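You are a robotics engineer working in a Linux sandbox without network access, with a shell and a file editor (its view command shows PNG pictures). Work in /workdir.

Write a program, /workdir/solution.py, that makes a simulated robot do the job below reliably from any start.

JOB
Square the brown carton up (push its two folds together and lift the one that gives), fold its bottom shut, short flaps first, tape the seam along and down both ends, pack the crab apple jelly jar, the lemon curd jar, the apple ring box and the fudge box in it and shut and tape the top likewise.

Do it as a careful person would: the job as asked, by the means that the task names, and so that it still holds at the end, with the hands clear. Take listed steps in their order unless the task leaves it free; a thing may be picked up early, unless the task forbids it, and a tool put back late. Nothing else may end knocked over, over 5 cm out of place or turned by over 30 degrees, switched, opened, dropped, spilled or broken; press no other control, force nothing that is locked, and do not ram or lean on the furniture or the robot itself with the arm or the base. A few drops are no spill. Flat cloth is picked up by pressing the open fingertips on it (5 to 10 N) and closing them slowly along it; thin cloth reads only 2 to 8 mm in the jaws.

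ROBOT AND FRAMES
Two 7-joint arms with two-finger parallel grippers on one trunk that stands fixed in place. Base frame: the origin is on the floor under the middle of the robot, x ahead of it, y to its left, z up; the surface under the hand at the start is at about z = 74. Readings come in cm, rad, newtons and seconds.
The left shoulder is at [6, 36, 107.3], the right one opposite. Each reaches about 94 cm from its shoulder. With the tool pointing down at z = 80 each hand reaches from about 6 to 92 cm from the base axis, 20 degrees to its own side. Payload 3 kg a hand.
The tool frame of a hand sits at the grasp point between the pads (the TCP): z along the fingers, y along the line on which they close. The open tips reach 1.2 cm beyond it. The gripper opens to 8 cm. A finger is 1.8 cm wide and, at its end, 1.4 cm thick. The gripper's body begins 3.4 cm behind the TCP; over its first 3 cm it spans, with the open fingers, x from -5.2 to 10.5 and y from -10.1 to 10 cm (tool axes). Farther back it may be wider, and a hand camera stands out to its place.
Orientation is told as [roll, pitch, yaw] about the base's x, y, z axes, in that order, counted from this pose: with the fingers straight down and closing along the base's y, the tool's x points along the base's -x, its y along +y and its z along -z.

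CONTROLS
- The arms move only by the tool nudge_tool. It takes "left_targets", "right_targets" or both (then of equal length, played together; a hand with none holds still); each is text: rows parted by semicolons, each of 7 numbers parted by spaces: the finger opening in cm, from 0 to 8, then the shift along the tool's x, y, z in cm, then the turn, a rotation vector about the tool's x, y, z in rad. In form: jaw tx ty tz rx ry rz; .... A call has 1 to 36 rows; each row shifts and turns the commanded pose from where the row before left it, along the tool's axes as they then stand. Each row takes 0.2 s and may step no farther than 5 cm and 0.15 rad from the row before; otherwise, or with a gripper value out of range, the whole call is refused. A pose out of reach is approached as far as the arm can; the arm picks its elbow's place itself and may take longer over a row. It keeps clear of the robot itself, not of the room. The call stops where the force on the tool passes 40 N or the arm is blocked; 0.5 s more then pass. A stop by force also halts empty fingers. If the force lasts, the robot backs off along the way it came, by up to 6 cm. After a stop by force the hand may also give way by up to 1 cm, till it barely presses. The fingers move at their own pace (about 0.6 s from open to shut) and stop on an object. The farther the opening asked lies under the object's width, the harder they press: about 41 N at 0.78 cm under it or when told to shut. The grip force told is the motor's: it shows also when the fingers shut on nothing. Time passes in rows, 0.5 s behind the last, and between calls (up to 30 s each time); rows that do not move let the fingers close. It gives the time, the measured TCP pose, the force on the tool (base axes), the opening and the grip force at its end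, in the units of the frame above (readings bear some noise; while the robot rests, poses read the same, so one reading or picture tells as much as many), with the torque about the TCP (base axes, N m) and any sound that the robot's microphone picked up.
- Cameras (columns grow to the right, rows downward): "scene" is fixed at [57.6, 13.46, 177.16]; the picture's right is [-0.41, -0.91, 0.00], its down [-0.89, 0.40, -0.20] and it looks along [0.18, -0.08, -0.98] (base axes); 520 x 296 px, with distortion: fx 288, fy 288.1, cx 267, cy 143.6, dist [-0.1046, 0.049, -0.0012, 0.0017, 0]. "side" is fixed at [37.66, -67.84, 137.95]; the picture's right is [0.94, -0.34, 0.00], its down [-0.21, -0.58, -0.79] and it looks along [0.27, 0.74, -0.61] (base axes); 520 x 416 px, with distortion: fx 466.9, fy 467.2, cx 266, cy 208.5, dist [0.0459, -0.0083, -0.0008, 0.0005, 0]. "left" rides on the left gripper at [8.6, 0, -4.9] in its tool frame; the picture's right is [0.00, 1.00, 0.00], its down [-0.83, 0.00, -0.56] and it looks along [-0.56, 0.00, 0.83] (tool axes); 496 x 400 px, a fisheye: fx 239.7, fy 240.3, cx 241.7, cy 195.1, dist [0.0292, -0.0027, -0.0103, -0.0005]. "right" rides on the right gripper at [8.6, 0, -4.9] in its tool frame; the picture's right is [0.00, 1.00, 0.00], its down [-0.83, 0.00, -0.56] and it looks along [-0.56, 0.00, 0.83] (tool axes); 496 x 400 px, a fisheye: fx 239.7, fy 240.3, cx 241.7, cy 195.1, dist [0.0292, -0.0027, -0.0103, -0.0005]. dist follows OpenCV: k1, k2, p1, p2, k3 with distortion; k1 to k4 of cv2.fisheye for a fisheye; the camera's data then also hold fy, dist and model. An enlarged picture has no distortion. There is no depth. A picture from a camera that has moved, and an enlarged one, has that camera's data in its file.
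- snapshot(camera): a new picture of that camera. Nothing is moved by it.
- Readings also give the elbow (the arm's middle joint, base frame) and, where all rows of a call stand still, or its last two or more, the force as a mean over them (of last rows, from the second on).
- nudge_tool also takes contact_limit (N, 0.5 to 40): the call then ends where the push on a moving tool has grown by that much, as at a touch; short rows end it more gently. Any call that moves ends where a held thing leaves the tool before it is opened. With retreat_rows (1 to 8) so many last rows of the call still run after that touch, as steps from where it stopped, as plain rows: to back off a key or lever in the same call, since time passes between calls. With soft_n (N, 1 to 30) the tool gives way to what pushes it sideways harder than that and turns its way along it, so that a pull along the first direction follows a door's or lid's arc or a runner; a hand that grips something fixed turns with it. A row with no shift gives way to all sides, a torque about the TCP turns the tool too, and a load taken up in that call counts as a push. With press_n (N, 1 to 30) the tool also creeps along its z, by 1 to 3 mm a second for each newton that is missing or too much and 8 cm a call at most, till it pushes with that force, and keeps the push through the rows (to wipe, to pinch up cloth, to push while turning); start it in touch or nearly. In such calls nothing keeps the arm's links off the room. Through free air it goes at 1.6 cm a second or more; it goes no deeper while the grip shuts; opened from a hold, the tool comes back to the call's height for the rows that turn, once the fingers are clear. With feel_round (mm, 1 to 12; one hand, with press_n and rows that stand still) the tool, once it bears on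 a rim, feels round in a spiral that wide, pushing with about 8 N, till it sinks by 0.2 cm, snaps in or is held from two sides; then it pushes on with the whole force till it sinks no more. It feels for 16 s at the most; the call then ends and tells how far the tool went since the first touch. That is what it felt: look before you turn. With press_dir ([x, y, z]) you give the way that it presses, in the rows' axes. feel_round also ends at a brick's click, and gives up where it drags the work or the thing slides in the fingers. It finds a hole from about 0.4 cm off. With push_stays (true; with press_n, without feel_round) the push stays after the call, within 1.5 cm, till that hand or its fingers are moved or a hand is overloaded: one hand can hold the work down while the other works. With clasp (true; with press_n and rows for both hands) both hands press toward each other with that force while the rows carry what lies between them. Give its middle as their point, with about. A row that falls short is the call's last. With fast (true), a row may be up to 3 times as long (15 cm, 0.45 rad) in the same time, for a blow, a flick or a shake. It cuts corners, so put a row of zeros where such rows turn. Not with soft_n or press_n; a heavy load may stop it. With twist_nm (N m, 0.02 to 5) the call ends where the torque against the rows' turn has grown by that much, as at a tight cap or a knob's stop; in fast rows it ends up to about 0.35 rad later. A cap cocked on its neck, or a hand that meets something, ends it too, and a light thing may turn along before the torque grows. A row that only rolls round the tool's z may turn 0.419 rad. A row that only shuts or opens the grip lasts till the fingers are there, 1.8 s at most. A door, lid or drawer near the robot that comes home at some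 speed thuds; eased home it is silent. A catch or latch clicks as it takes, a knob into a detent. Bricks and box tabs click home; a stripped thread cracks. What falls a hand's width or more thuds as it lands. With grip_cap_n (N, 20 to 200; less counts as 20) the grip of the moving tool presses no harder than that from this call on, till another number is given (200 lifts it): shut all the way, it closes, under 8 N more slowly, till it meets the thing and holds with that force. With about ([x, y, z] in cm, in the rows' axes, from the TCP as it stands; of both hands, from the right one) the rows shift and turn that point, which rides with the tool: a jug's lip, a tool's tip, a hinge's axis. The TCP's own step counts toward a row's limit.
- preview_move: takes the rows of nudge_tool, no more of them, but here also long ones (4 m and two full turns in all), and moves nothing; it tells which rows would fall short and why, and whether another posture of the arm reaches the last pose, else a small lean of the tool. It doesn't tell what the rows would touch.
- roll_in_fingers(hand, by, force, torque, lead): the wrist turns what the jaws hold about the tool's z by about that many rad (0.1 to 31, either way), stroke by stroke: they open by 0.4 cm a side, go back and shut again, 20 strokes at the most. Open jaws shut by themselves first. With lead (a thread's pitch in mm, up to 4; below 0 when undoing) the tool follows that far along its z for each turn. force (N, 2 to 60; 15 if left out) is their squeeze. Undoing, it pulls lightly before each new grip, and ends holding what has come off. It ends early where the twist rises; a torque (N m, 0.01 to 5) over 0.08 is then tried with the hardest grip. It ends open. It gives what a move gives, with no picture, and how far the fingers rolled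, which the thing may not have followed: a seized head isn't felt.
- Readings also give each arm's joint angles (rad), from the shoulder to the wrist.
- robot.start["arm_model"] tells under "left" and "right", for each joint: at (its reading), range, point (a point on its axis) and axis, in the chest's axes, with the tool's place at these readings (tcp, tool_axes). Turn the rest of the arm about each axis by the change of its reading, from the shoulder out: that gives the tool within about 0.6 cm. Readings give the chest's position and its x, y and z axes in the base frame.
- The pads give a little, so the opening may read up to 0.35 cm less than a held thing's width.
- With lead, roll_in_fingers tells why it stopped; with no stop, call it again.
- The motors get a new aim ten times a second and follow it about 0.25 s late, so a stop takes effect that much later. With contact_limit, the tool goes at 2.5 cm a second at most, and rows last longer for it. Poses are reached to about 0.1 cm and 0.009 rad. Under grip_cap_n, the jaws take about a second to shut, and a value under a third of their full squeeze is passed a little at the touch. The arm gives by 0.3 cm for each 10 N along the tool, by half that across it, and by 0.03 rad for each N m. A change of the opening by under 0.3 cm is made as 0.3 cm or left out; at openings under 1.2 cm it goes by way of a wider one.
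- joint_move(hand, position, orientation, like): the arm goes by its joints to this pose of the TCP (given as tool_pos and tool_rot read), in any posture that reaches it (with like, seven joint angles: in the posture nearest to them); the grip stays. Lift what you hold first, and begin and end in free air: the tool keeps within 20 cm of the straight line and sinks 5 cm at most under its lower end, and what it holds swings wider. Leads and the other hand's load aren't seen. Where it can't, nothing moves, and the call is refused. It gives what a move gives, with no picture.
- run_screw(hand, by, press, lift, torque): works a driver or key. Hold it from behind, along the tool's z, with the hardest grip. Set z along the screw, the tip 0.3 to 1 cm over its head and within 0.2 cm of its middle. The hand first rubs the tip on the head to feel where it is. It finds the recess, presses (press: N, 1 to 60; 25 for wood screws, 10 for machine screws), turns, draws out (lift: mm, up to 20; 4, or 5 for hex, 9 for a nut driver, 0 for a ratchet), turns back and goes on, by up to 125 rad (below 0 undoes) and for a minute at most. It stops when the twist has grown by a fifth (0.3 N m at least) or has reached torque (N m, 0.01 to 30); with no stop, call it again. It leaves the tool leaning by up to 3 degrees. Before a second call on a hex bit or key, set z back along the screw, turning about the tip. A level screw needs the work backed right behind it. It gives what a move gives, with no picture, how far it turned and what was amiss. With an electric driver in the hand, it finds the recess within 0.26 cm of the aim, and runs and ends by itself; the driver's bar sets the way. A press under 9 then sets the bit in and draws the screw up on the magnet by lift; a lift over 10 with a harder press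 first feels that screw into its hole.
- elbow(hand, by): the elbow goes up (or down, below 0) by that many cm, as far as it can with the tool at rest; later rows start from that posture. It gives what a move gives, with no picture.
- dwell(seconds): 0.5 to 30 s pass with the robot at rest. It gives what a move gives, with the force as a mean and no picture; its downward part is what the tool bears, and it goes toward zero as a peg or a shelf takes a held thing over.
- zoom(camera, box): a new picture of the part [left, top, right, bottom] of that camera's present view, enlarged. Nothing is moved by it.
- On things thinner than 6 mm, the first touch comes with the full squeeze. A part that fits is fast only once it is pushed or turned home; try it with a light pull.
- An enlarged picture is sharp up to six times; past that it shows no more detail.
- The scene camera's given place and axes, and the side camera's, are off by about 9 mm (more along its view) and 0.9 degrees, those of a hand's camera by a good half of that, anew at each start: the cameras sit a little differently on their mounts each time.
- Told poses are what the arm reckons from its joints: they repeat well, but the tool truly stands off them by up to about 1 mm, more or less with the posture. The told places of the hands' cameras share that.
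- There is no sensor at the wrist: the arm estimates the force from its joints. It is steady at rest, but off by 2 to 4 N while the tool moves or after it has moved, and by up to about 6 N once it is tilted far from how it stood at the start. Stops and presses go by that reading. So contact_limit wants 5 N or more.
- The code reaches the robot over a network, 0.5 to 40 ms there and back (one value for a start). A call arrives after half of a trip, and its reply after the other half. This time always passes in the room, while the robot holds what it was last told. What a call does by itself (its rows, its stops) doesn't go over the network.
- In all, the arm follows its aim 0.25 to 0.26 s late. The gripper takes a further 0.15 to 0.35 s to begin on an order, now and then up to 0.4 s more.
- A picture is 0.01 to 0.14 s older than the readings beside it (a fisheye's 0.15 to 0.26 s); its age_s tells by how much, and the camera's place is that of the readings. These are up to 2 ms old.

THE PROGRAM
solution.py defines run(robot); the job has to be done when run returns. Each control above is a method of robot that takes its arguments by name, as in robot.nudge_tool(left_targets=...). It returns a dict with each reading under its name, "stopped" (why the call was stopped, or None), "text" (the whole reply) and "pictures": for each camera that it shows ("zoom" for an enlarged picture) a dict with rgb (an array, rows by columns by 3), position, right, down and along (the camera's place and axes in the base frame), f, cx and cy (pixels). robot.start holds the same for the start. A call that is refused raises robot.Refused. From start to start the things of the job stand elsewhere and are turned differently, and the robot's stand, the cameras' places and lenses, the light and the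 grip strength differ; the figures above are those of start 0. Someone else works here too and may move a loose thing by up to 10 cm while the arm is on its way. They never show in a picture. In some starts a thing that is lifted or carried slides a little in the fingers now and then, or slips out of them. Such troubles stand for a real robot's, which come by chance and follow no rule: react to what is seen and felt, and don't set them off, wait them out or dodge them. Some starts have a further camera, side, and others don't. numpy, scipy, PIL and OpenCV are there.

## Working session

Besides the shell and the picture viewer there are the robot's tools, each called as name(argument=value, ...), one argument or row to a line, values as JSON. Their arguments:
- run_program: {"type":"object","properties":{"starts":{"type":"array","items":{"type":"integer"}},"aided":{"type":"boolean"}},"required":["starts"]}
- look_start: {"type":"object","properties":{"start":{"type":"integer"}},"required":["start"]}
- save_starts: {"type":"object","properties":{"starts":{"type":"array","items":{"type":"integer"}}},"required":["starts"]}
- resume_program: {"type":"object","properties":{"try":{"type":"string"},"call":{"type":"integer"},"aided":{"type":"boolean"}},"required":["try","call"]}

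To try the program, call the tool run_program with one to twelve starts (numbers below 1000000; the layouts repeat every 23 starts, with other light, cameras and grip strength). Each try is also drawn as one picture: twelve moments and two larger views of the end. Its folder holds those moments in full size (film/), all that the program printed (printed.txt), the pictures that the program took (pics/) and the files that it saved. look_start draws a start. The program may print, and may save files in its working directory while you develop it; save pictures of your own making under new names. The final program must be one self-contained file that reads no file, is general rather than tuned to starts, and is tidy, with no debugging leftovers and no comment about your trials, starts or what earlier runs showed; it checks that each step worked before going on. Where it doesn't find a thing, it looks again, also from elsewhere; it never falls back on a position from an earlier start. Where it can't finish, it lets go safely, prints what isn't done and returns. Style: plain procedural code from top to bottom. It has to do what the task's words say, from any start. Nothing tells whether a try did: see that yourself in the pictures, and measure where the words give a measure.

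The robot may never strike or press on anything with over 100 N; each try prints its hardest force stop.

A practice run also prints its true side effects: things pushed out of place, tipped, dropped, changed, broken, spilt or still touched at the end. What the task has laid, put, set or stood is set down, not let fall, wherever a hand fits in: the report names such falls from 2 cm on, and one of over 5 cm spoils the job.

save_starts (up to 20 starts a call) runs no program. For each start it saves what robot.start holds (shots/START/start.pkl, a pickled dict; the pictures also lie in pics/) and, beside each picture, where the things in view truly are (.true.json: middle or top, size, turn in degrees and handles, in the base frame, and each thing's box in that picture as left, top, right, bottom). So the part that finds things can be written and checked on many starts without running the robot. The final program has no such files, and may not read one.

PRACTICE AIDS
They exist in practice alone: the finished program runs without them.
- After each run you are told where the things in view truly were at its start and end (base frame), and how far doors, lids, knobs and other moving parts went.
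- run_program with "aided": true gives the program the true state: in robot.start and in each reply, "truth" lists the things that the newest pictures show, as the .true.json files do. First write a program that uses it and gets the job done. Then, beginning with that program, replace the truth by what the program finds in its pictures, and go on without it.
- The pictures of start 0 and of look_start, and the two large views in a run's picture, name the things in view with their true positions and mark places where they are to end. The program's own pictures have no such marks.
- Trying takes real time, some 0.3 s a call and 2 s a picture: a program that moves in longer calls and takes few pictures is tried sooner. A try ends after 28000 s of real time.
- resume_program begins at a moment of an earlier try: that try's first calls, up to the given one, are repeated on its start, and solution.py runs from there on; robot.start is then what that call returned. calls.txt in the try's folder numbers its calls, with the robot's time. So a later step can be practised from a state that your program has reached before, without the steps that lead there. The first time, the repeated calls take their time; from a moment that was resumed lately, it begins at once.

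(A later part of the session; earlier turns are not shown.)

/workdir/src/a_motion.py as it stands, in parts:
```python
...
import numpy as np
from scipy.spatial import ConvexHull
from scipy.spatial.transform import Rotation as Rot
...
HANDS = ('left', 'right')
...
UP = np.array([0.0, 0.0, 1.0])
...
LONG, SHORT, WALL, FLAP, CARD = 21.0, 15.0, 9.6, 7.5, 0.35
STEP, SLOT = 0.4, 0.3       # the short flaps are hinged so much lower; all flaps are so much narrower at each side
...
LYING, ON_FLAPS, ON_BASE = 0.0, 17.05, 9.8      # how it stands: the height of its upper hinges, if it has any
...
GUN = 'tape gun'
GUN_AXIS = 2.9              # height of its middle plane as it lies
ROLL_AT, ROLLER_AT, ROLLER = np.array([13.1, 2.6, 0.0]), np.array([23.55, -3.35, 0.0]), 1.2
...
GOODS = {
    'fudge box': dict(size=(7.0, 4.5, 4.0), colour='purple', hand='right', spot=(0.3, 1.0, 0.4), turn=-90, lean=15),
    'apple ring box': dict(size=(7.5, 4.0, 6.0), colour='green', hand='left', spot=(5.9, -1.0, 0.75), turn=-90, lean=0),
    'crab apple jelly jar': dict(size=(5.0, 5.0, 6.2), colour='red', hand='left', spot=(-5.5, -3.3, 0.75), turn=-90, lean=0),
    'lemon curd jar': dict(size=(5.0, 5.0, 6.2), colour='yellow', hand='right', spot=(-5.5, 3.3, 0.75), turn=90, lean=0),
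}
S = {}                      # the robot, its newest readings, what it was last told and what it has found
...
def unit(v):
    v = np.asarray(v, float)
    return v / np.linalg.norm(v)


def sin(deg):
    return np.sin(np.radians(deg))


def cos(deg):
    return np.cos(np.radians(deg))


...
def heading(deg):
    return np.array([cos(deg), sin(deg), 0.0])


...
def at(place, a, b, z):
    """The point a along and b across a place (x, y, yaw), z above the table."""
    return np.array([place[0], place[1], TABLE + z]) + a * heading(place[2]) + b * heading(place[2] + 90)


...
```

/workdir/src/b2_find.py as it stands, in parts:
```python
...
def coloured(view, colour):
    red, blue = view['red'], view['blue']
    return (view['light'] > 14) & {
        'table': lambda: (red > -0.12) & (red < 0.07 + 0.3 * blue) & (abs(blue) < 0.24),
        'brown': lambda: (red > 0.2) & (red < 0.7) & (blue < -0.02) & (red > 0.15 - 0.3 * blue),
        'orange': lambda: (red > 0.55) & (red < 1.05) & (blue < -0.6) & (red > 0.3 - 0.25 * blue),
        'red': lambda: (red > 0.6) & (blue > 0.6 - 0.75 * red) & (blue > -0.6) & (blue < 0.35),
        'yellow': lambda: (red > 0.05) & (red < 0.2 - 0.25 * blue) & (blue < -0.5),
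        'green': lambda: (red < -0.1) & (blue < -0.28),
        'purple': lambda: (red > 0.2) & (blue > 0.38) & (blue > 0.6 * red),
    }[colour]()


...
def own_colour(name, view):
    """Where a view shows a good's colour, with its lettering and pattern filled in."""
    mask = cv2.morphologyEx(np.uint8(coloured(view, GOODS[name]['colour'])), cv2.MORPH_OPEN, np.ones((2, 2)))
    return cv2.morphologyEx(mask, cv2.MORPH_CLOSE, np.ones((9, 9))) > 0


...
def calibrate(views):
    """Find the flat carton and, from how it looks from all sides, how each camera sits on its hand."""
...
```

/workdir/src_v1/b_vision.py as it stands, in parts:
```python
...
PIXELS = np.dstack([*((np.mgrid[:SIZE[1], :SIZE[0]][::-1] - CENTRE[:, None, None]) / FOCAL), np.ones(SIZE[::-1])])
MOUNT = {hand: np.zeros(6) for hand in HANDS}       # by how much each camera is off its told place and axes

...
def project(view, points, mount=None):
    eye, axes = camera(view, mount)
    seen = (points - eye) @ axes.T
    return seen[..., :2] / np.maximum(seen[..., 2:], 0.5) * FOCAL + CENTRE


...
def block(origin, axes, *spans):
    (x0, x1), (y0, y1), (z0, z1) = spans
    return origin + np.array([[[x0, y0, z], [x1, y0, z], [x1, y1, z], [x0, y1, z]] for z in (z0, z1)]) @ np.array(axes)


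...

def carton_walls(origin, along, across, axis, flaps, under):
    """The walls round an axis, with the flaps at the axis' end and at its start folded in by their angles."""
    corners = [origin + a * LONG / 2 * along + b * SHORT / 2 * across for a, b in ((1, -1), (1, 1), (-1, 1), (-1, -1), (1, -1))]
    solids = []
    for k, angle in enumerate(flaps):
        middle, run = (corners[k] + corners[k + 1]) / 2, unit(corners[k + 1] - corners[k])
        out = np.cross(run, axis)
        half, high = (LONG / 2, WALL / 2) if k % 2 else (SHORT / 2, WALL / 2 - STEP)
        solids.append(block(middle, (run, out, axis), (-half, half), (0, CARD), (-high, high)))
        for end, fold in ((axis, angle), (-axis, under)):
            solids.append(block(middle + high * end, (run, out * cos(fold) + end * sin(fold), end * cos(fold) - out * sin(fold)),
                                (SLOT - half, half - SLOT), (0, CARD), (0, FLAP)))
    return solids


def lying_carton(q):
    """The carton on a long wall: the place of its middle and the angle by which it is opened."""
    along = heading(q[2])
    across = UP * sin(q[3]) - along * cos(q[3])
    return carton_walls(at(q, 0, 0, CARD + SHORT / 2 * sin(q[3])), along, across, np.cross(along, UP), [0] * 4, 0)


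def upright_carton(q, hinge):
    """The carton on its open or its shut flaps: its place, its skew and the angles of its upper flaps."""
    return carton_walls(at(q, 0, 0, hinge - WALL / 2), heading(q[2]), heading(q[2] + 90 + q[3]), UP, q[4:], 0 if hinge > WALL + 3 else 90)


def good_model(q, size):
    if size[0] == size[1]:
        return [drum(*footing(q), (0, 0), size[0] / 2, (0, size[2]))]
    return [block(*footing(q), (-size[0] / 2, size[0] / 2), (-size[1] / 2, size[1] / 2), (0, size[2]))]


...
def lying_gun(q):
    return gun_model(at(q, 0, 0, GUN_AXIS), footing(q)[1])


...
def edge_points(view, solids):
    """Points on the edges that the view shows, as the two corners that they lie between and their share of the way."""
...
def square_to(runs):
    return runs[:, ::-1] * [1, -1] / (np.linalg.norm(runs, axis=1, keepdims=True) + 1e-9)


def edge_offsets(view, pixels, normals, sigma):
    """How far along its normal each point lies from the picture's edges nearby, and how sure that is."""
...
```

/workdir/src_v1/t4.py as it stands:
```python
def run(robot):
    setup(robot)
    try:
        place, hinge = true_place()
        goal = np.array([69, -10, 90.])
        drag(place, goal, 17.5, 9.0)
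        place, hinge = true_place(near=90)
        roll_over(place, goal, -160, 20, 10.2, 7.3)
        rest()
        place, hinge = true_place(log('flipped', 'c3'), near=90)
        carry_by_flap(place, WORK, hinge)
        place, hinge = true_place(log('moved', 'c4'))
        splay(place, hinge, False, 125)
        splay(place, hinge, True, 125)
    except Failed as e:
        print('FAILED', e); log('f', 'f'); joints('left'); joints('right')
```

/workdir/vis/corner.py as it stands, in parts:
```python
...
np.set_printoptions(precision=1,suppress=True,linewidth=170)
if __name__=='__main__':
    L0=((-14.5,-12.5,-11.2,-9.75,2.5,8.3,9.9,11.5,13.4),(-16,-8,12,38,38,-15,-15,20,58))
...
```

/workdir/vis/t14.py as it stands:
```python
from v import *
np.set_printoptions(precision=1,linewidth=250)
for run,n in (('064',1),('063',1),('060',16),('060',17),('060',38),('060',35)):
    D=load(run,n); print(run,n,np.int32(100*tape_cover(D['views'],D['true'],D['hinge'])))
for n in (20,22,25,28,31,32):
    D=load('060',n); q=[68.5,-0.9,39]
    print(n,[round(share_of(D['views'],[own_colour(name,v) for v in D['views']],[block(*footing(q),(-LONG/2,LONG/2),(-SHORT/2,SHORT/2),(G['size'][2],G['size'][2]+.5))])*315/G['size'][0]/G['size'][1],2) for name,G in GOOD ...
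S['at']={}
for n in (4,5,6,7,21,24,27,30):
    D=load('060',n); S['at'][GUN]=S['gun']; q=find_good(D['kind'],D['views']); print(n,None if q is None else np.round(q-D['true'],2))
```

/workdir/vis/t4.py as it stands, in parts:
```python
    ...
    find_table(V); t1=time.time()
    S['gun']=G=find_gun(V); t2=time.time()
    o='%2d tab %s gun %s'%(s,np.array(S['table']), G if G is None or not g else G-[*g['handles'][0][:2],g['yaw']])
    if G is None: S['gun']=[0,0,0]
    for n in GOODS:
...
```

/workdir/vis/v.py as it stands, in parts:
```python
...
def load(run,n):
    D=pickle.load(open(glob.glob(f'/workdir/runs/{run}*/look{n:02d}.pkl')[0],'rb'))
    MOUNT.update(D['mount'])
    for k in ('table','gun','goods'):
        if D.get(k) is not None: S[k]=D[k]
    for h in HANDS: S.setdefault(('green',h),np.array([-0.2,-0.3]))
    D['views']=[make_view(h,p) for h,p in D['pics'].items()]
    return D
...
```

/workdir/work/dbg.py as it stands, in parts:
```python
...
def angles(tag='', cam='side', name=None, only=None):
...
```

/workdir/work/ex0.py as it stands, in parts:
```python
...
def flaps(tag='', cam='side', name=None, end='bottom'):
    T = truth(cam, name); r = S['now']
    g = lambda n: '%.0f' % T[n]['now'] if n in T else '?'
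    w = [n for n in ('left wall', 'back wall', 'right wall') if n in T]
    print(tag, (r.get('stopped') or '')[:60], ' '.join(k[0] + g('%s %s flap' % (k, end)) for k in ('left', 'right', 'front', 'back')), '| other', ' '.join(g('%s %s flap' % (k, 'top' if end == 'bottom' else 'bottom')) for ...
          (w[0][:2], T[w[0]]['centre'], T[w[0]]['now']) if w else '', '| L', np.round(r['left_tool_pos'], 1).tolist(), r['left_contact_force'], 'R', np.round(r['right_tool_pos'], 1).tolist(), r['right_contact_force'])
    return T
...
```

```bash
cd /workdir; python3 - <<'E'
s=open('src/b2_find.py').read()
s=s.replace("""    mask = cv2.morphologyEx(np.uint8(coloured(view, GOODS[name]['colour'])), cv2.MORPH_OPEN, np.ones((2, 2)))
    return cv2.morphologyEx(mask, cv2.MORPH_CLOSE, np.ones((9, 9))) > 0
""","""    return binary_fill_holes(cv2.morphologyEx(np.uint8(coloured(view, GOODS[name]['colour'])), cv2.MORPH_CLOSE, np.ones((5, 5))))
""")
s=s.replace("(red < -0.1) & (blue < -0.28)","(red < -0.08) & (red < -0.19 - 0.3 * blue) & (blue < -0.15)")
open('src/b2_find.py','w').write(s)
s=open('src/a_motion.py').read()
s=s.replace("from scipy.spatial import ConvexHull","from scipy.ndimage import binary_fill_holes\nfrom scipy.spatial import ConvexHull")
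open('src/a_motion.py','w').write(s)
E
cd vis; sed -i "s/S\['gun'\]=G=/S['at']={}; S['at'][GUN]=G=/; s/if G is None: S\['gun'\]/if G is None: S['at'][GUN]/" t4.py
cat > t16.py <<'E'
from v import *
def solids_of(D):
    k,t=D.get('kind'),D.get('true')
    if t is None: return None
    if k=='upright': return upright_carton(t,D['hinge'])
    if k=='lying': return lying_carton(t)
    if k=='gun' and len(D['views'])==1: return lying_gun(t)
    if k in GOODS and len(D['views'])==1: return good_model(t,GOODS[k]['size'])
def true_mount(run,kinds=None):
    Ds=[load(run,int(f[-6:-4])) for f in sorted(glob.glob(f'/workdir/runs/{run}*/look*.pkl'))[3:]]
    M={h:m.copy() for h,m in MOUNT.items()}; out={}
    for h in HANDS:
        m=M[h].copy()
        for sigma in (3,2,1.5,1.2,1.2):
            A=np.eye(6)/0.4**2; b=-m/0.4**2; MOUNT[h]=m
            for D in Ds:
                so=solids_of(D)
                if so is None or kinds and not kinds(D['kind']): continue
                for v in D['views']:
                    if v['hand']!=h: continue
                    c=np.vstack([s.reshape(-1,3) for s in so]); s,e,t=edge_points(v,so); P=c[s]*(1-t)+c[e]*t
                    px=project(v,P); n=square_to(project(v,P+0.01*(c[e]-c[s]))-px); off,sure=edge_offsets(v,px,n,sigma)
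                    J=np.array([((project(v,P,m+d)-px)*n).sum(1)/0.01 for d in 0.01*np.eye(6)])
                    A+=J*sure@J.T/9; b+=J*sure@off/9
            m=m+np.linalg.solve(A,b)
        out[h]=m
    MOUNT.update(M)
    return M,out
if __name__=='__main__':
  for run in sys.argv[1:]:
    M,o=true_mount(run); print('cal',M); print('all',o)
    print('carton',true_mount(run,lambda k:k in('upright','lying'))[1]); print('things',true_mount(run,lambda k:k not in('upright','lying'))[1])
E
python3 t16.py 060; python3 t14.py | tail -14; python3 t4.py
```

```text
cal {'left': array([ 0.07,  0.17,  0.71, -0.29,  0.06,  0.01]), 'right': array([ 0.28,  0.09,  0.47, -0.5 , -0.34,  0.04])}
all {'left': array([ 0.27,  0.3 ,  0.45, -0.65,  0.13,  0.21]), 'right': array([ 0.23,  0.23,  0.47, -0.67, -0.25, -0.05])}
carton {'left': array([ 0.32,  0.31,  0.46, -0.67,  0.21,  0.23]), 'right': array([ 0.21,  0.21,  0.48, -0.64, -0.28, -0.06])}
things {'left': array([ 0.08,  0.23,  0.06, -0.51, -0.51, -0.31]), 'right': array([ 0.29,  0.16, -0.05, -0.27, -0.06,  0.01])}
20 [np.float64(0.0), np.float64(0.0), np.float64(0.0), np.float64(0.0)]
22 [np.float64(1.02), np.float64(0.0), np.float64(0.02), np.float64(0.0)]
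25 [np.float64(1.03), np.float64(0.92), np.float64(0.0), np.float64(0.0)]
28 [np.float64(1.02), np.float64(0.95), np.float64(0.39), np.float64(0.03)]
31 [np.float64(0.98), np.float64(1.0), np.float64(0.54), np.float64(0.62)]
32 [np.float64(0.91), np.float64(0.52), np.float64(0.54), np.float64(0.46)]
4 [-0.2  0.2  0. ]
5 [-0.1 -0.1  0.4]
6 [-0.4  0.2  0. ]
7 [ 0.4 -0.5 -0.8]
21 [-0.1  0.   0.2]
24 [ 0.  -0.1 -0. ]
27 [-0.3 -0.   0. ]
30 [-0.4  0.2  0. ]
 0 tab [ 53. -66.  72.] gun [ 0.68 -0.81  1.37] fu  0.1 -0.9  -1 ap  0.3  1.4  13 cr -0.5  0.1  -0 le  0.2 -0.5   0 2.0
 1 tab [ 59. -67.  67.] gun [ 1.31 -0.24 -5.98] fu  0.1 -0.8 -22 ap None cr None le  0.2 -0.3   0 2.0
 2 tab [ 53. -75.  61.] gun [-0.1  -1.19  1.47] fu  0.9 -0.9  -0 ap  0.1 -0.7   3 cr  0.2 -0.2  -0 le  0.6 -0.7  -0 2.0
 3 tab [ 53. -72.  63.] gun [ 0.85 -0.48 -0.09] fu None ap None cr None le -0.3 -0.2  -0 2.0
 4 tab [ 53. -69.  67.] gun [-0.7  -0.44  0.9 ] fu -0.1 -0.4  -2 ap  0.0 -0.4   2 cr -0.3 -0.4  -0 le None 2.0
 5 tab [ 53. -78.  57.] gun [1.04 0.39 0.36] fu  0.6  0.5  -0 ap None cr -0.4  0.5  -0 le None 2.0
 6 tab [ 52. -59.  78.] gun [77.19 47.46  8.64] fu  0.1 -0.6  -0 ap -0.2  0.1 -10 cr -0.7  0.4   0 le -0.5 -0.4  -0 2.0
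 7 tab [ 53. -75.  62.] gun [-0.18 -0.25  1.74] fu  0.6 -1.3   2 ap None cr None le -0.2  0.2  -0 2.0
 8 tab [ 58. -67.  66.] gun None fu -1.0 -0.3   3 ap -0.9 -1.0   6 cr  3.7 10.9   0 le -0.6 -0.2   0 2.0
 9 tab [ 53. -69.  67.] gun [ 0.16 -0.28  0.74] fu -0.1 -0.3   2 ap None cr  0.1  0.1  -0 le -0.3 -0.5  -0 2.0
10 tab [ 57. -67.  66.] gun None fu -0.2  0.5  25 ap None cr 12.8  8.4   0 le -1.1  0.8  -0 2.0
11 tab [ 57. -79.  58.] gun [0.75 0.41 0.66] fu  1.6 -3.0   7 ap  1.2  0.1  -0 cr  0.3 -0.1   0 le None 2.0
12 tab [ 58. -69.  69.] gun [0.21 0.93 1.05] fu  0.6 -0.9   1 ap None cr  1.3  0.4  -0 le  0.7 -0.6  -0 2.0
13 tab [ 53. -58.  78.] gun [0.77 0.14 0.73] fu None ap None cr -0.1  0.7  -0 le -0.2 -0.4  -0 2.0
14 tab [ 53. -66.  66.] gun None fu -0.4  0.8   8 ap -0.3  0.2   1 cr 10.5 16.8  -0 le -0.0  0.6   0 2.0
15 tab [ 53. -67.  67.] gun [ 0.33 -0.38  1.11] fu -0.6  0.2  -1 ap  0.2  0.7  20 cr  0.2 -0.5   0 le -0.4 -0.2  -0 2.0
16 tab [ 53. -57.  78.] gun None fu  0.8  0.1  -0 ap  1.5  0.5  -4 cr None le  0.7  0.1   0 2.0
17 tab [ 57. -73.  63.] gun [-0.83  0.55  0.72] fu -0.6 -0.6   1 ap -0.6  0.3  -2 cr -0.6  0.2  -0 le -0.1 -0.3   0 2.0
18 tab [ 53. -74.  61.] gun [ 0.12 -1.15  1.2 ] fu  0.1 -0.4   0 ap -0.1 -0.2   1 cr -0.2 -0.2   0 le  0.0 -0.5  -0 2.0
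19 tab [ 54. -67.  68.] gun [0.76 0.05 0.6 ] fu  0.0  0.0   1 ap  0.4 -0.3  -4 cr  0.2 -0.2  -0 le  0.1 -0.1   0 2.0
20 tab [ 53. -69.  67.] gun [ 0.08 -0.56  0.24] fu  0.6 -0.4  -1 ap None cr -0.5  0.2  -0 le  0.2 -0.2   0 2.0
21 tab [ 53. -67.  67.] gun [62.21 41.57 -2.51] fu None ap -0.1  0.2  -1 cr  0.2 -0.1   0 le  0.3 -0.0   0 2.0
22 tab [ 53. -55.  80.] gun None fu  0.0  0.7   1 ap -0.0  0.8  -3 cr None le -0.1  1.0   0 2.0
0.0060808658599853516 0.5556771755218506 0.31076717376708984
```

```bash
cd /workdir/vis; cat > t17.py <<'E'
exec(open('t16.py').read().split("def true_mount")[0])
run=sys.argv[1]
Ds=[load(run,int(f[-6:-4])) for f in sorted(glob.glob(f'/workdir/runs/{run}*/look*.pkl'))[3:]]
Ds=[D for D in Ds if solids_of(D) is not None]
N=['LONG','SHORT','WALL','FLAP','CARD','SLOT','STEP','TABLE','GUN_AXIS']; base=np.array([globals()[n] for n in N])
x=np.r_[MOUNT['left'],MOUNT['right'],np.zeros(len(N))]; doubt=np.r_[[0.5]*12,[0.3]*7,0.1,0.1]
def setx(x):
    MOUNT.update(left=x[:6],right=x[6:12]); globals().update(dict(zip(N,base+x[12:])))
for sigma in (3,2,1.5,1.2,1.2,1):
    A=np.diag(1/doubt**2); b=-x/doubt**2; f=[]
    for D in Ds:
        for v in D['views']:
            setx(x); so=solids_of(D); s,e,t=edge_points(v,so)
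            def pix(y,dt=0):
                setx(y); c=np.vstack([k.reshape(-1,3) for k in solids_of(D)]); return project(v,c[s]*(1-t-dt)+c[e]*(t+dt))
            px=pix(x); n=square_to(pix(x,0.01)-px); off,sure=edge_offsets(v,px,n,sigma)
            J=np.array([((pix(x+d)-px)*n).sum(1)/0.01 for d in 0.01*np.eye(len(x))])
            w=sure*(1 if D['kind'] in('upright','lying') else 3)
            A+=J*w@J.T/9; b+=J*w@off/9; f.append(sure.mean())
    x=x+np.linalg.solve(A,b); print(sigma,np.mean(f).round(3),x[:6],x[6:12],dict(zip(N,np.round(x[12:],2).tolist())))
E
python3 t17.py 060; grep -n "pivot" ../shots/0/pics/*scene*.true.json | head -2; python3 - <<'E'
from v import *
D=load('060',11)
for n,t in D['truth'].items():
    if 'flap' in n or 'wall' in n or 'carton' in n or 'inside' in n: print(n,{k:t[k] for k in t if k in('centre','size','pivot','foot_top_z')})
E
```

```text
3 0.781 [ 0.17  0.25  0.53 -0.51  0.08  0.17] [ 0.24  0.21  0.46 -0.65 -0.29 -0.07] {'LONG': 0.0, 'SHORT': 0.0, 'WALL': 0.0, 'FLAP': 0.0, 'CARD': 0.0, 'SLOT': 0.0, 'STEP': 0.0, 'TABLE': 0.0, 'GUN_AXIS': 0.0}
2 0.746 [ 0.21  0.29  0.47 -0.61  0.08  0.19] [ 0.24  0.25  0.46 -0.7  -0.26 -0.08] {'LONG': 0.0, 'SHORT': 0.0, 'WALL': 0.0, 'FLAP': 0.0, 'CARD': 0.0, 'SLOT': 0.0, 'STEP': 0.0, 'TABLE': 0.0, 'GUN_AXIS': 0.0}
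1.5 0.705 [ 0.23  0.29  0.45 -0.63  0.08  0.19] [ 0.25  0.26  0.45 -0.71 -0.24 -0.06] {'LONG': 0.0, 'SHORT': 0.0, 'WALL': 0.0, 'FLAP': 0.0, 'CARD': 0.0, 'SLOT': 0.0, 'STEP': 0.0, 'TABLE': 0.0, 'GUN_AXIS': 0.0}
1.2 0.662 [ 0.24  0.29  0.43 -0.64  0.09  0.19] [ 0.25  0.26  0.45 -0.71 -0.22 -0.04] {'LONG': 0.0, 'SHORT': 0.0, 'WALL': 0.0, 'FLAP': 0.0, 'CARD': 0.0, 'SLOT': 0.0, 'STEP': 0.0, 'TABLE': 0.0, 'GUN_AXIS': 0.0}
1.2 0.662 [ 0.24  0.29  0.42 -0.63  0.09  0.19] [ 0.25  0.26  0.44 -0.72 -0.22 -0.03] {'LONG': 0.0, 'SHORT': 0.0, 'WALL': 0.0, 'FLAP': 0.0, 'CARD': 0.0, 'SLOT': 0.0, 'STEP': 0.0, 'TABLE': 0.0, 'GUN_AXIS': 0.0}
1 0.62 [ 0.25  0.28  0.41 -0.63  0.1   0.21] [ 0.25  0.26  0.43 -0.72 -0.21 -0.02] {'LONG': 0.0, 'SHORT': 0.0, 'WALL': 0.0, 'FLAP': 0.0, 'CARD': 0.0, 'SLOT': 0.0, 'STEP': 0.0, 'TABLE': 0.0, 'GUN_AXIS': 0.0}
1:{"time_s": 0.0, "things": [{"name": "crab apple jelly jar", "centre": [55.9, 22.4, 77.1], "size": [5.0, 5.0, 6.2], "yaw": -130.0, "tilt": 0, "foot_top_z": [74.0, 80.2], "box": [235, 211, 251, 227]}, {"name": "brown carton inside", "top": [68.8, 12.5, 81.8], "size": [19.8, 13.8], "yaw": -90.0}, {"name": "lemon curd jar", "centre": [70.3, -16.9, 77.1], "size": [5.0, 5.0, 6.2], "yaw": 107.0, "tilt": 0, "foot_top_z": [74.0, 80.2], "box": [321, 126, 339, 143]}, {"name": "apple ring box", "centre": [77.2, 29.0, 77.0], "size": [7.5, 4.0, 6.0], "yaw": 180.0, "tilt": 0, "foot_top_z": [74.0, 80.0], "box": [191, 156, 213, 182]}, {"name": "fudge box", "centre": [67.6, -27.2, 76.0], "size": [7.0, 4.5, 4.0], "yaw": -27.0, "tilt": 0, "foot_top_z": [74.0, 78.0], "box": [350, 120, 365, 137]}, {"name": "brown carton right bottom flap", "centre": [64.8, -5.5, 74.4], "handles": [[61.8, -3.1, 74.4]], "moves": "turns", "axis": [0.0, 1.0, -0.03], "pivot": [68.6, -5.5, 74.4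], "now": -0.0, "shut_open": [90.0, 0.0]}, {"name": "brown carton back bottom flap", "centre": [64.4, -2.5, 75.1], "handles": [[61.4, -5.9, 75.1]], "moves": "turns", "axis": [0.0, -1.0, 0.0], "pivot": [68.2, -2.5, 75.1], "now": 0.0, "shut_open": [90.0, 0.0], "box": [269, 146, 330, 189]}, {"name": "brown carton left bottom flap", "centre": [64.8, 15.5, 74.8], "handles": [[61.8, 13.1, 74.9]], "moves": "turns", "axis": [0.0, -1.0, 0.03], "pivot": [68.6, 15.5, 74.8], "now": 0.0, "shut_open": [90.0, 0.0], "box": [230, 168, 276, 205]}, {"name": "brown carton front bottom flap", "centre": [64.4, 12.5, 74.2], "handles": [[61.4, 15.9, 74.2]], "moves": "turns", "axis": [0.0, 1.0, 0.0], "pivot": [68.2, 12.5, 74.2], "now": 0.0, "shut_open": [90.0, 0.0], "box": [238, 169, 285, 206]}, {"name": "brown carton back wall", "centre": [73.0, -2.5, 75.1], "moves": "turns", "axis": [-1.0, 0.0, 0.0], "pivot": [73.0, -13.0, 74.9], "now": 178.0, "shut_open": [90.0, 0.0], "box": [257, 121, 322, 169]}, {"name": "brown carton left wall", "centre": [73.0, 15.5, 74.8], "moves": "turns", "axis": [-1.0, 0.0, 0.0], "pivot": [73.0, 8.0, 74.9], "now": 2.0, "shut_open": [90.0, 0.0], "box": [218, 145, 267, 186]}, {"name": "brown carton right top flap", "centre": [81.2, -5.5, 74.4], "handles": [[84.2, -5.5, 74.4]], "moves": "turns", "axis": [0.0, -1.0, 0.03], "pivot": [77.4, -5.5, 74.4], "now": -0.0, "shut_open": [90.0, 0.0]}, {"name": "brown carton back top flap", "centre": [81.6, -2.5, 75.1], "handles": [[84.6, -2.5, 75.1]], "moves": "turns", "axis": [0.0, 1.0, 0.0], "pivot": [77.8, -2.5, 75.1], "now": 0.0, "shut_open": [90.0, 0.0], "box": [249, 104, 310, 144]}, {"name": "red tape gun", "centre": [72.9, 43.8, 76.9], "size": [30.7, 12.5, 5.8], "yaw": 0.0, "tilt": 0, "foot_top_z": [74.0, 79.8], "handles": [[63.5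, 42.1, 76.9]], "box": [143, 150, 191, 239]}, {"name": "brown carton left top flap", "centre": [81.2, 15.5, 74.8], "handles": [[84.2, 15.5, 74.8]], "moves": "turns", "axis": [0.0, 1.0, -0.03], "pivot": [77.4, 15.5, 74.8], "now": 0.0, "shut_open": [90.0, 0.0], "box": [212, 128, 256, 162]}, {"name": "brown carton front top flap", "centre": [81.6, 12.5, 74.2], "handles": [[84.6, 12.5, 74.2]], "moves": "turns", "axis": [0.0, -1.0, 0.0], "pivot": [77.8, 12.5, 74.2], "now": 0.0, "shut_open": [90.0, 0.0], "box": [211, 126, 257, 145]}]}
brown carton {'centre': [63.6, 5.0, 86.4], 'size': [21.0, 9.6, 0.4], 'foot_top_z': [81.6, 91.2]}
inside {'size': [19.8, 13.8]}
right bottom flap {'centre': [60.3, -7.8, 94.6], 'pivot': [60.3, -7.8, 90.8]}
front bottom flap {'centre': [63.6, 5.0, 95.0], 'pivot': [63.6, 5.0, 91.2]}
left bottom flap {'centre': [76.7, 5.9, 94.6], 'pivot': [76.7, 5.9, 90.8]}
back bottom flap {'centre': [73.4, -6.9, 95.0], 'pivot': [73.3, -6.9, 91.2]}
right wall {'centre': [60.3, -7.8, 86.4], 'pivot': [55.7, -1.9, 86.4]}
left wall {'centre': [76.7, 5.9, 86.4], 'pivot': [81.3, 0.0, 86.4]}
back wall {'centre': [73.3, -6.9, 86.4], 'pivot': [65.2, -13.5, 86.4]}
right top flap {'centre': [60.3, -7.8, 78.2], 'pivot': [60.3, -7.8, 82.0]}
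left top flap {'centre': [76.7, 5.9, 78.2], 'pivot': [76.7, 5.9, 82.0]}
front top flap {'centre': [63.7, 4.9, 77.8], 'pivot': [63.6, 5.0, 81.6]}
```

```bash
cd /workdir/vis; sed -i "s/globals().update(dict(zip(N,base+x\[12:\])))/V_.__dict__.update(dict(zip(N,base+x[12:])))/; s/^run=sys.argv\[1\]/run=sys.argv[1]; import v as V_; V_.DH=DH=0.0; V_.DB=DB=0.0; upright_carton=lambda q,h:V_.upright_carton(q,h+(V_.DH if h>12 else V_.DB))/; s/'GUN_AXIS'\]/'GUN_AXIS','DH','DB']/; s/0.1,0.1\]/0.1,0.1,0.3,0.3]/" t17.py; python3 t17.py 060 | tail -3;  python3 t17.py 056 | tail -1
```

```text
1.2 0.705 [ 0.23  0.24  0.07 -0.59  0.07  0.18] [ 0.25  0.29  0.07 -0.8  -0.24 -0.1 ] {'LONG': 0.32, 'SHORT': 0.32, 'WALL': 0.19, 'FLAP': 0.17, 'CARD': -0.18, 'SLOT': 0.07, 'STEP': -0.01, 'TABLE': -0.04, 'GUN_AXIS': 0.22, 'DH': 0.08, 'DB': -0.01}
1.2 0.705 [ 0.23  0.24  0.07 -0.6   0.07  0.18] [ 0.25  0.3   0.07 -0.81 -0.24 -0.09] {'LONG': 0.32, 'SHORT': 0.32, 'WALL': 0.19, 'FLAP': 0.17, 'CARD': -0.18, 'SLOT': 0.08, 'STEP': -0.01, 'TABLE': -0.05, 'GUN_AXIS': 0.22, 'DH': 0.08, 'DB': -0.01}
1 0.668 [ 0.22  0.23  0.08 -0.59  0.06  0.18] [ 0.25  0.3   0.08 -0.81 -0.23 -0.08] {'LONG': 0.31, 'SHORT': 0.32, 'WALL': 0.19, 'FLAP': 0.17, 'CARD': -0.17, 'SLOT': 0.08, 'STEP': -0.01, 'TABLE': -0.04, 'GUN_AXIS': 0.2, 'DH': 0.08, 'DB': -0.01}
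1 0.643 [ 0.23  0.29  0.14 -0.72  0.1   0.18] [ 0.24  0.38 -0.   -0.93 -0.23 -0.07] {'LONG': 0.35, 'SHORT': 0.3, 'WALL': 0.07, 'FLAP': 0.22, 'CARD': -0.18, 'SLOT': 0.1, 'STEP': -0.08, 'TABLE': -0.03, 'GUN_AXIS': 0.0, 'DH': -0.09, 'DB': 0.0}
```

```bash
cd /workdir; python3 - <<'E'
s=open('src/b_vision.py').read()
a=s.index("def carton_walls"); b=s.index("def good_model")
s=s[:a]+'''def carton_walls(origin, along, across, axis, flaps, under):
    """The walls round an axis, with the flaps at the axis' end and at its start folded in by their angles."""
    corners = [origin + a * LONG / 2 * along + b * SHORT / 2 * across for a, b in ((1, -1), (1, 1), (-1, 1), (-1, -1), (1, -1))]
    solids, thick = [], (-CARD / 2, CARD / 2)
    for k, angle in enumerate(flaps):
        run = unit(corners[k + 1] - corners[k])
        out = np.cross(run, axis)
        middle = (corners[k] + corners[k + 1] + CARD * out) / 2
        half, high = (LONG / 2 + RIM, WALL / 2) if k % 2 else (SHORT / 2 + RIM, WALL / 2 - STEP)
        solids.append(block(middle, (run, out, axis), (-half, half), thick, (-high, high)))
        for end, fold in ((axis, angle), (-axis, under)):
            solids.append(block(middle + high * end, (run, out * cos(fold) + end * sin(fold), end * cos(fold) - out * sin(fold)),
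                                (SLOT - half, half - SLOT), thick, (0, FLAP + 2 * RIM)))
    return solids


def lying_carton(q):
    """The carton on a long wall: the place of its middle and the angle by which it is opened."""
    along = heading(q[2])
    across = UP * sin(q[3]) - along * cos(q[3])
    return carton_walls(at(q, 0, 0, CARD + SHORT / 2 * sin(q[3])), along, across, np.cross(along, UP), [0] * 4, 0)


def upright_carton(q, hinge):
    """The carton on its open or its shut flaps: its place, its skew and the angles of its upper flaps."""
    origin = at(q, 0, 0, hinge + RIM - WALL / 2)
    return carton_walls(origin, heading(q[2]), heading(q[2] + 90 + q[3]), UP, q[4:], 0 if hinge == ON_FLAPS else 90)


'''+s[b:]
s=s.replace("MOUNT = {hand","RIM = 0.12                  # the card's edges show so much farther out than its folds\nMOUNT = {hand")
open('src/b_vision.py','w').write(s)
E
cd vis; cat > t18.py <<'E'
exec(open('t16.py').read().split("if __name__")[0])
import v as V_
for run in sys.argv[1:]:
  for rim in (0.0,0.08,0.12,0.16):
    V_.RIM=rim
    Ds=[load(run,n) for n in (1,2,3)]; views=sum((D['views'] for D in Ds),[]); S['table']=load(run,4)['table']
    for h in HANDS: MOUNT[h]=np.zeros(6)
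    q,f=calibrate(views); M={h:m.copy() for h,m in MOUNT.items()}
    print(rim,'cal',M['left'],M['right'],round(f,2),'| all',*true_mount(run)[1].values())
E
python3 t18.py 060
```

```text
0.0 cal [ 0.07  0.17  0.71 -0.29  0.06  0.01] [ 0.28  0.09  0.47 -0.5  -0.34  0.04] 0.57 | all [ 0.25  0.21  0.37 -0.49  0.1   0.17] [ 0.25  0.22  0.37 -0.63 -0.21 -0.06]
0.08 cal [ 0.12  0.19  0.32 -0.33 -0.06  0.11] [ 0.25  0.15  0.18 -0.48 -0.24  0.15] 0.58 | all [ 0.25  0.2   0.12 -0.37  0.09  0.16] [ 0.26  0.29  0.1  -0.63 -0.2  -0.07]
0.12 cal [ 0.15  0.18  0.13 -0.33 -0.12  0.15] [ 0.23  0.18  0.04 -0.47 -0.2   0.18] 0.58 | all [ 0.24  0.19 -0.01 -0.29  0.08  0.11] [ 0.26  0.29 -0.03 -0.59 -0.2  -0.08]
0.16 cal [ 0.22  0.16 -0.04 -0.31 -0.14  0.19] [ 0.23  0.19 -0.11 -0.45 -0.12  0.2 ] 0.58 | all [ 0.25  0.19 -0.14 -0.24  0.09  0.06] [ 0.28  0.29 -0.15 -0.55 -0.2  -0.09]
```

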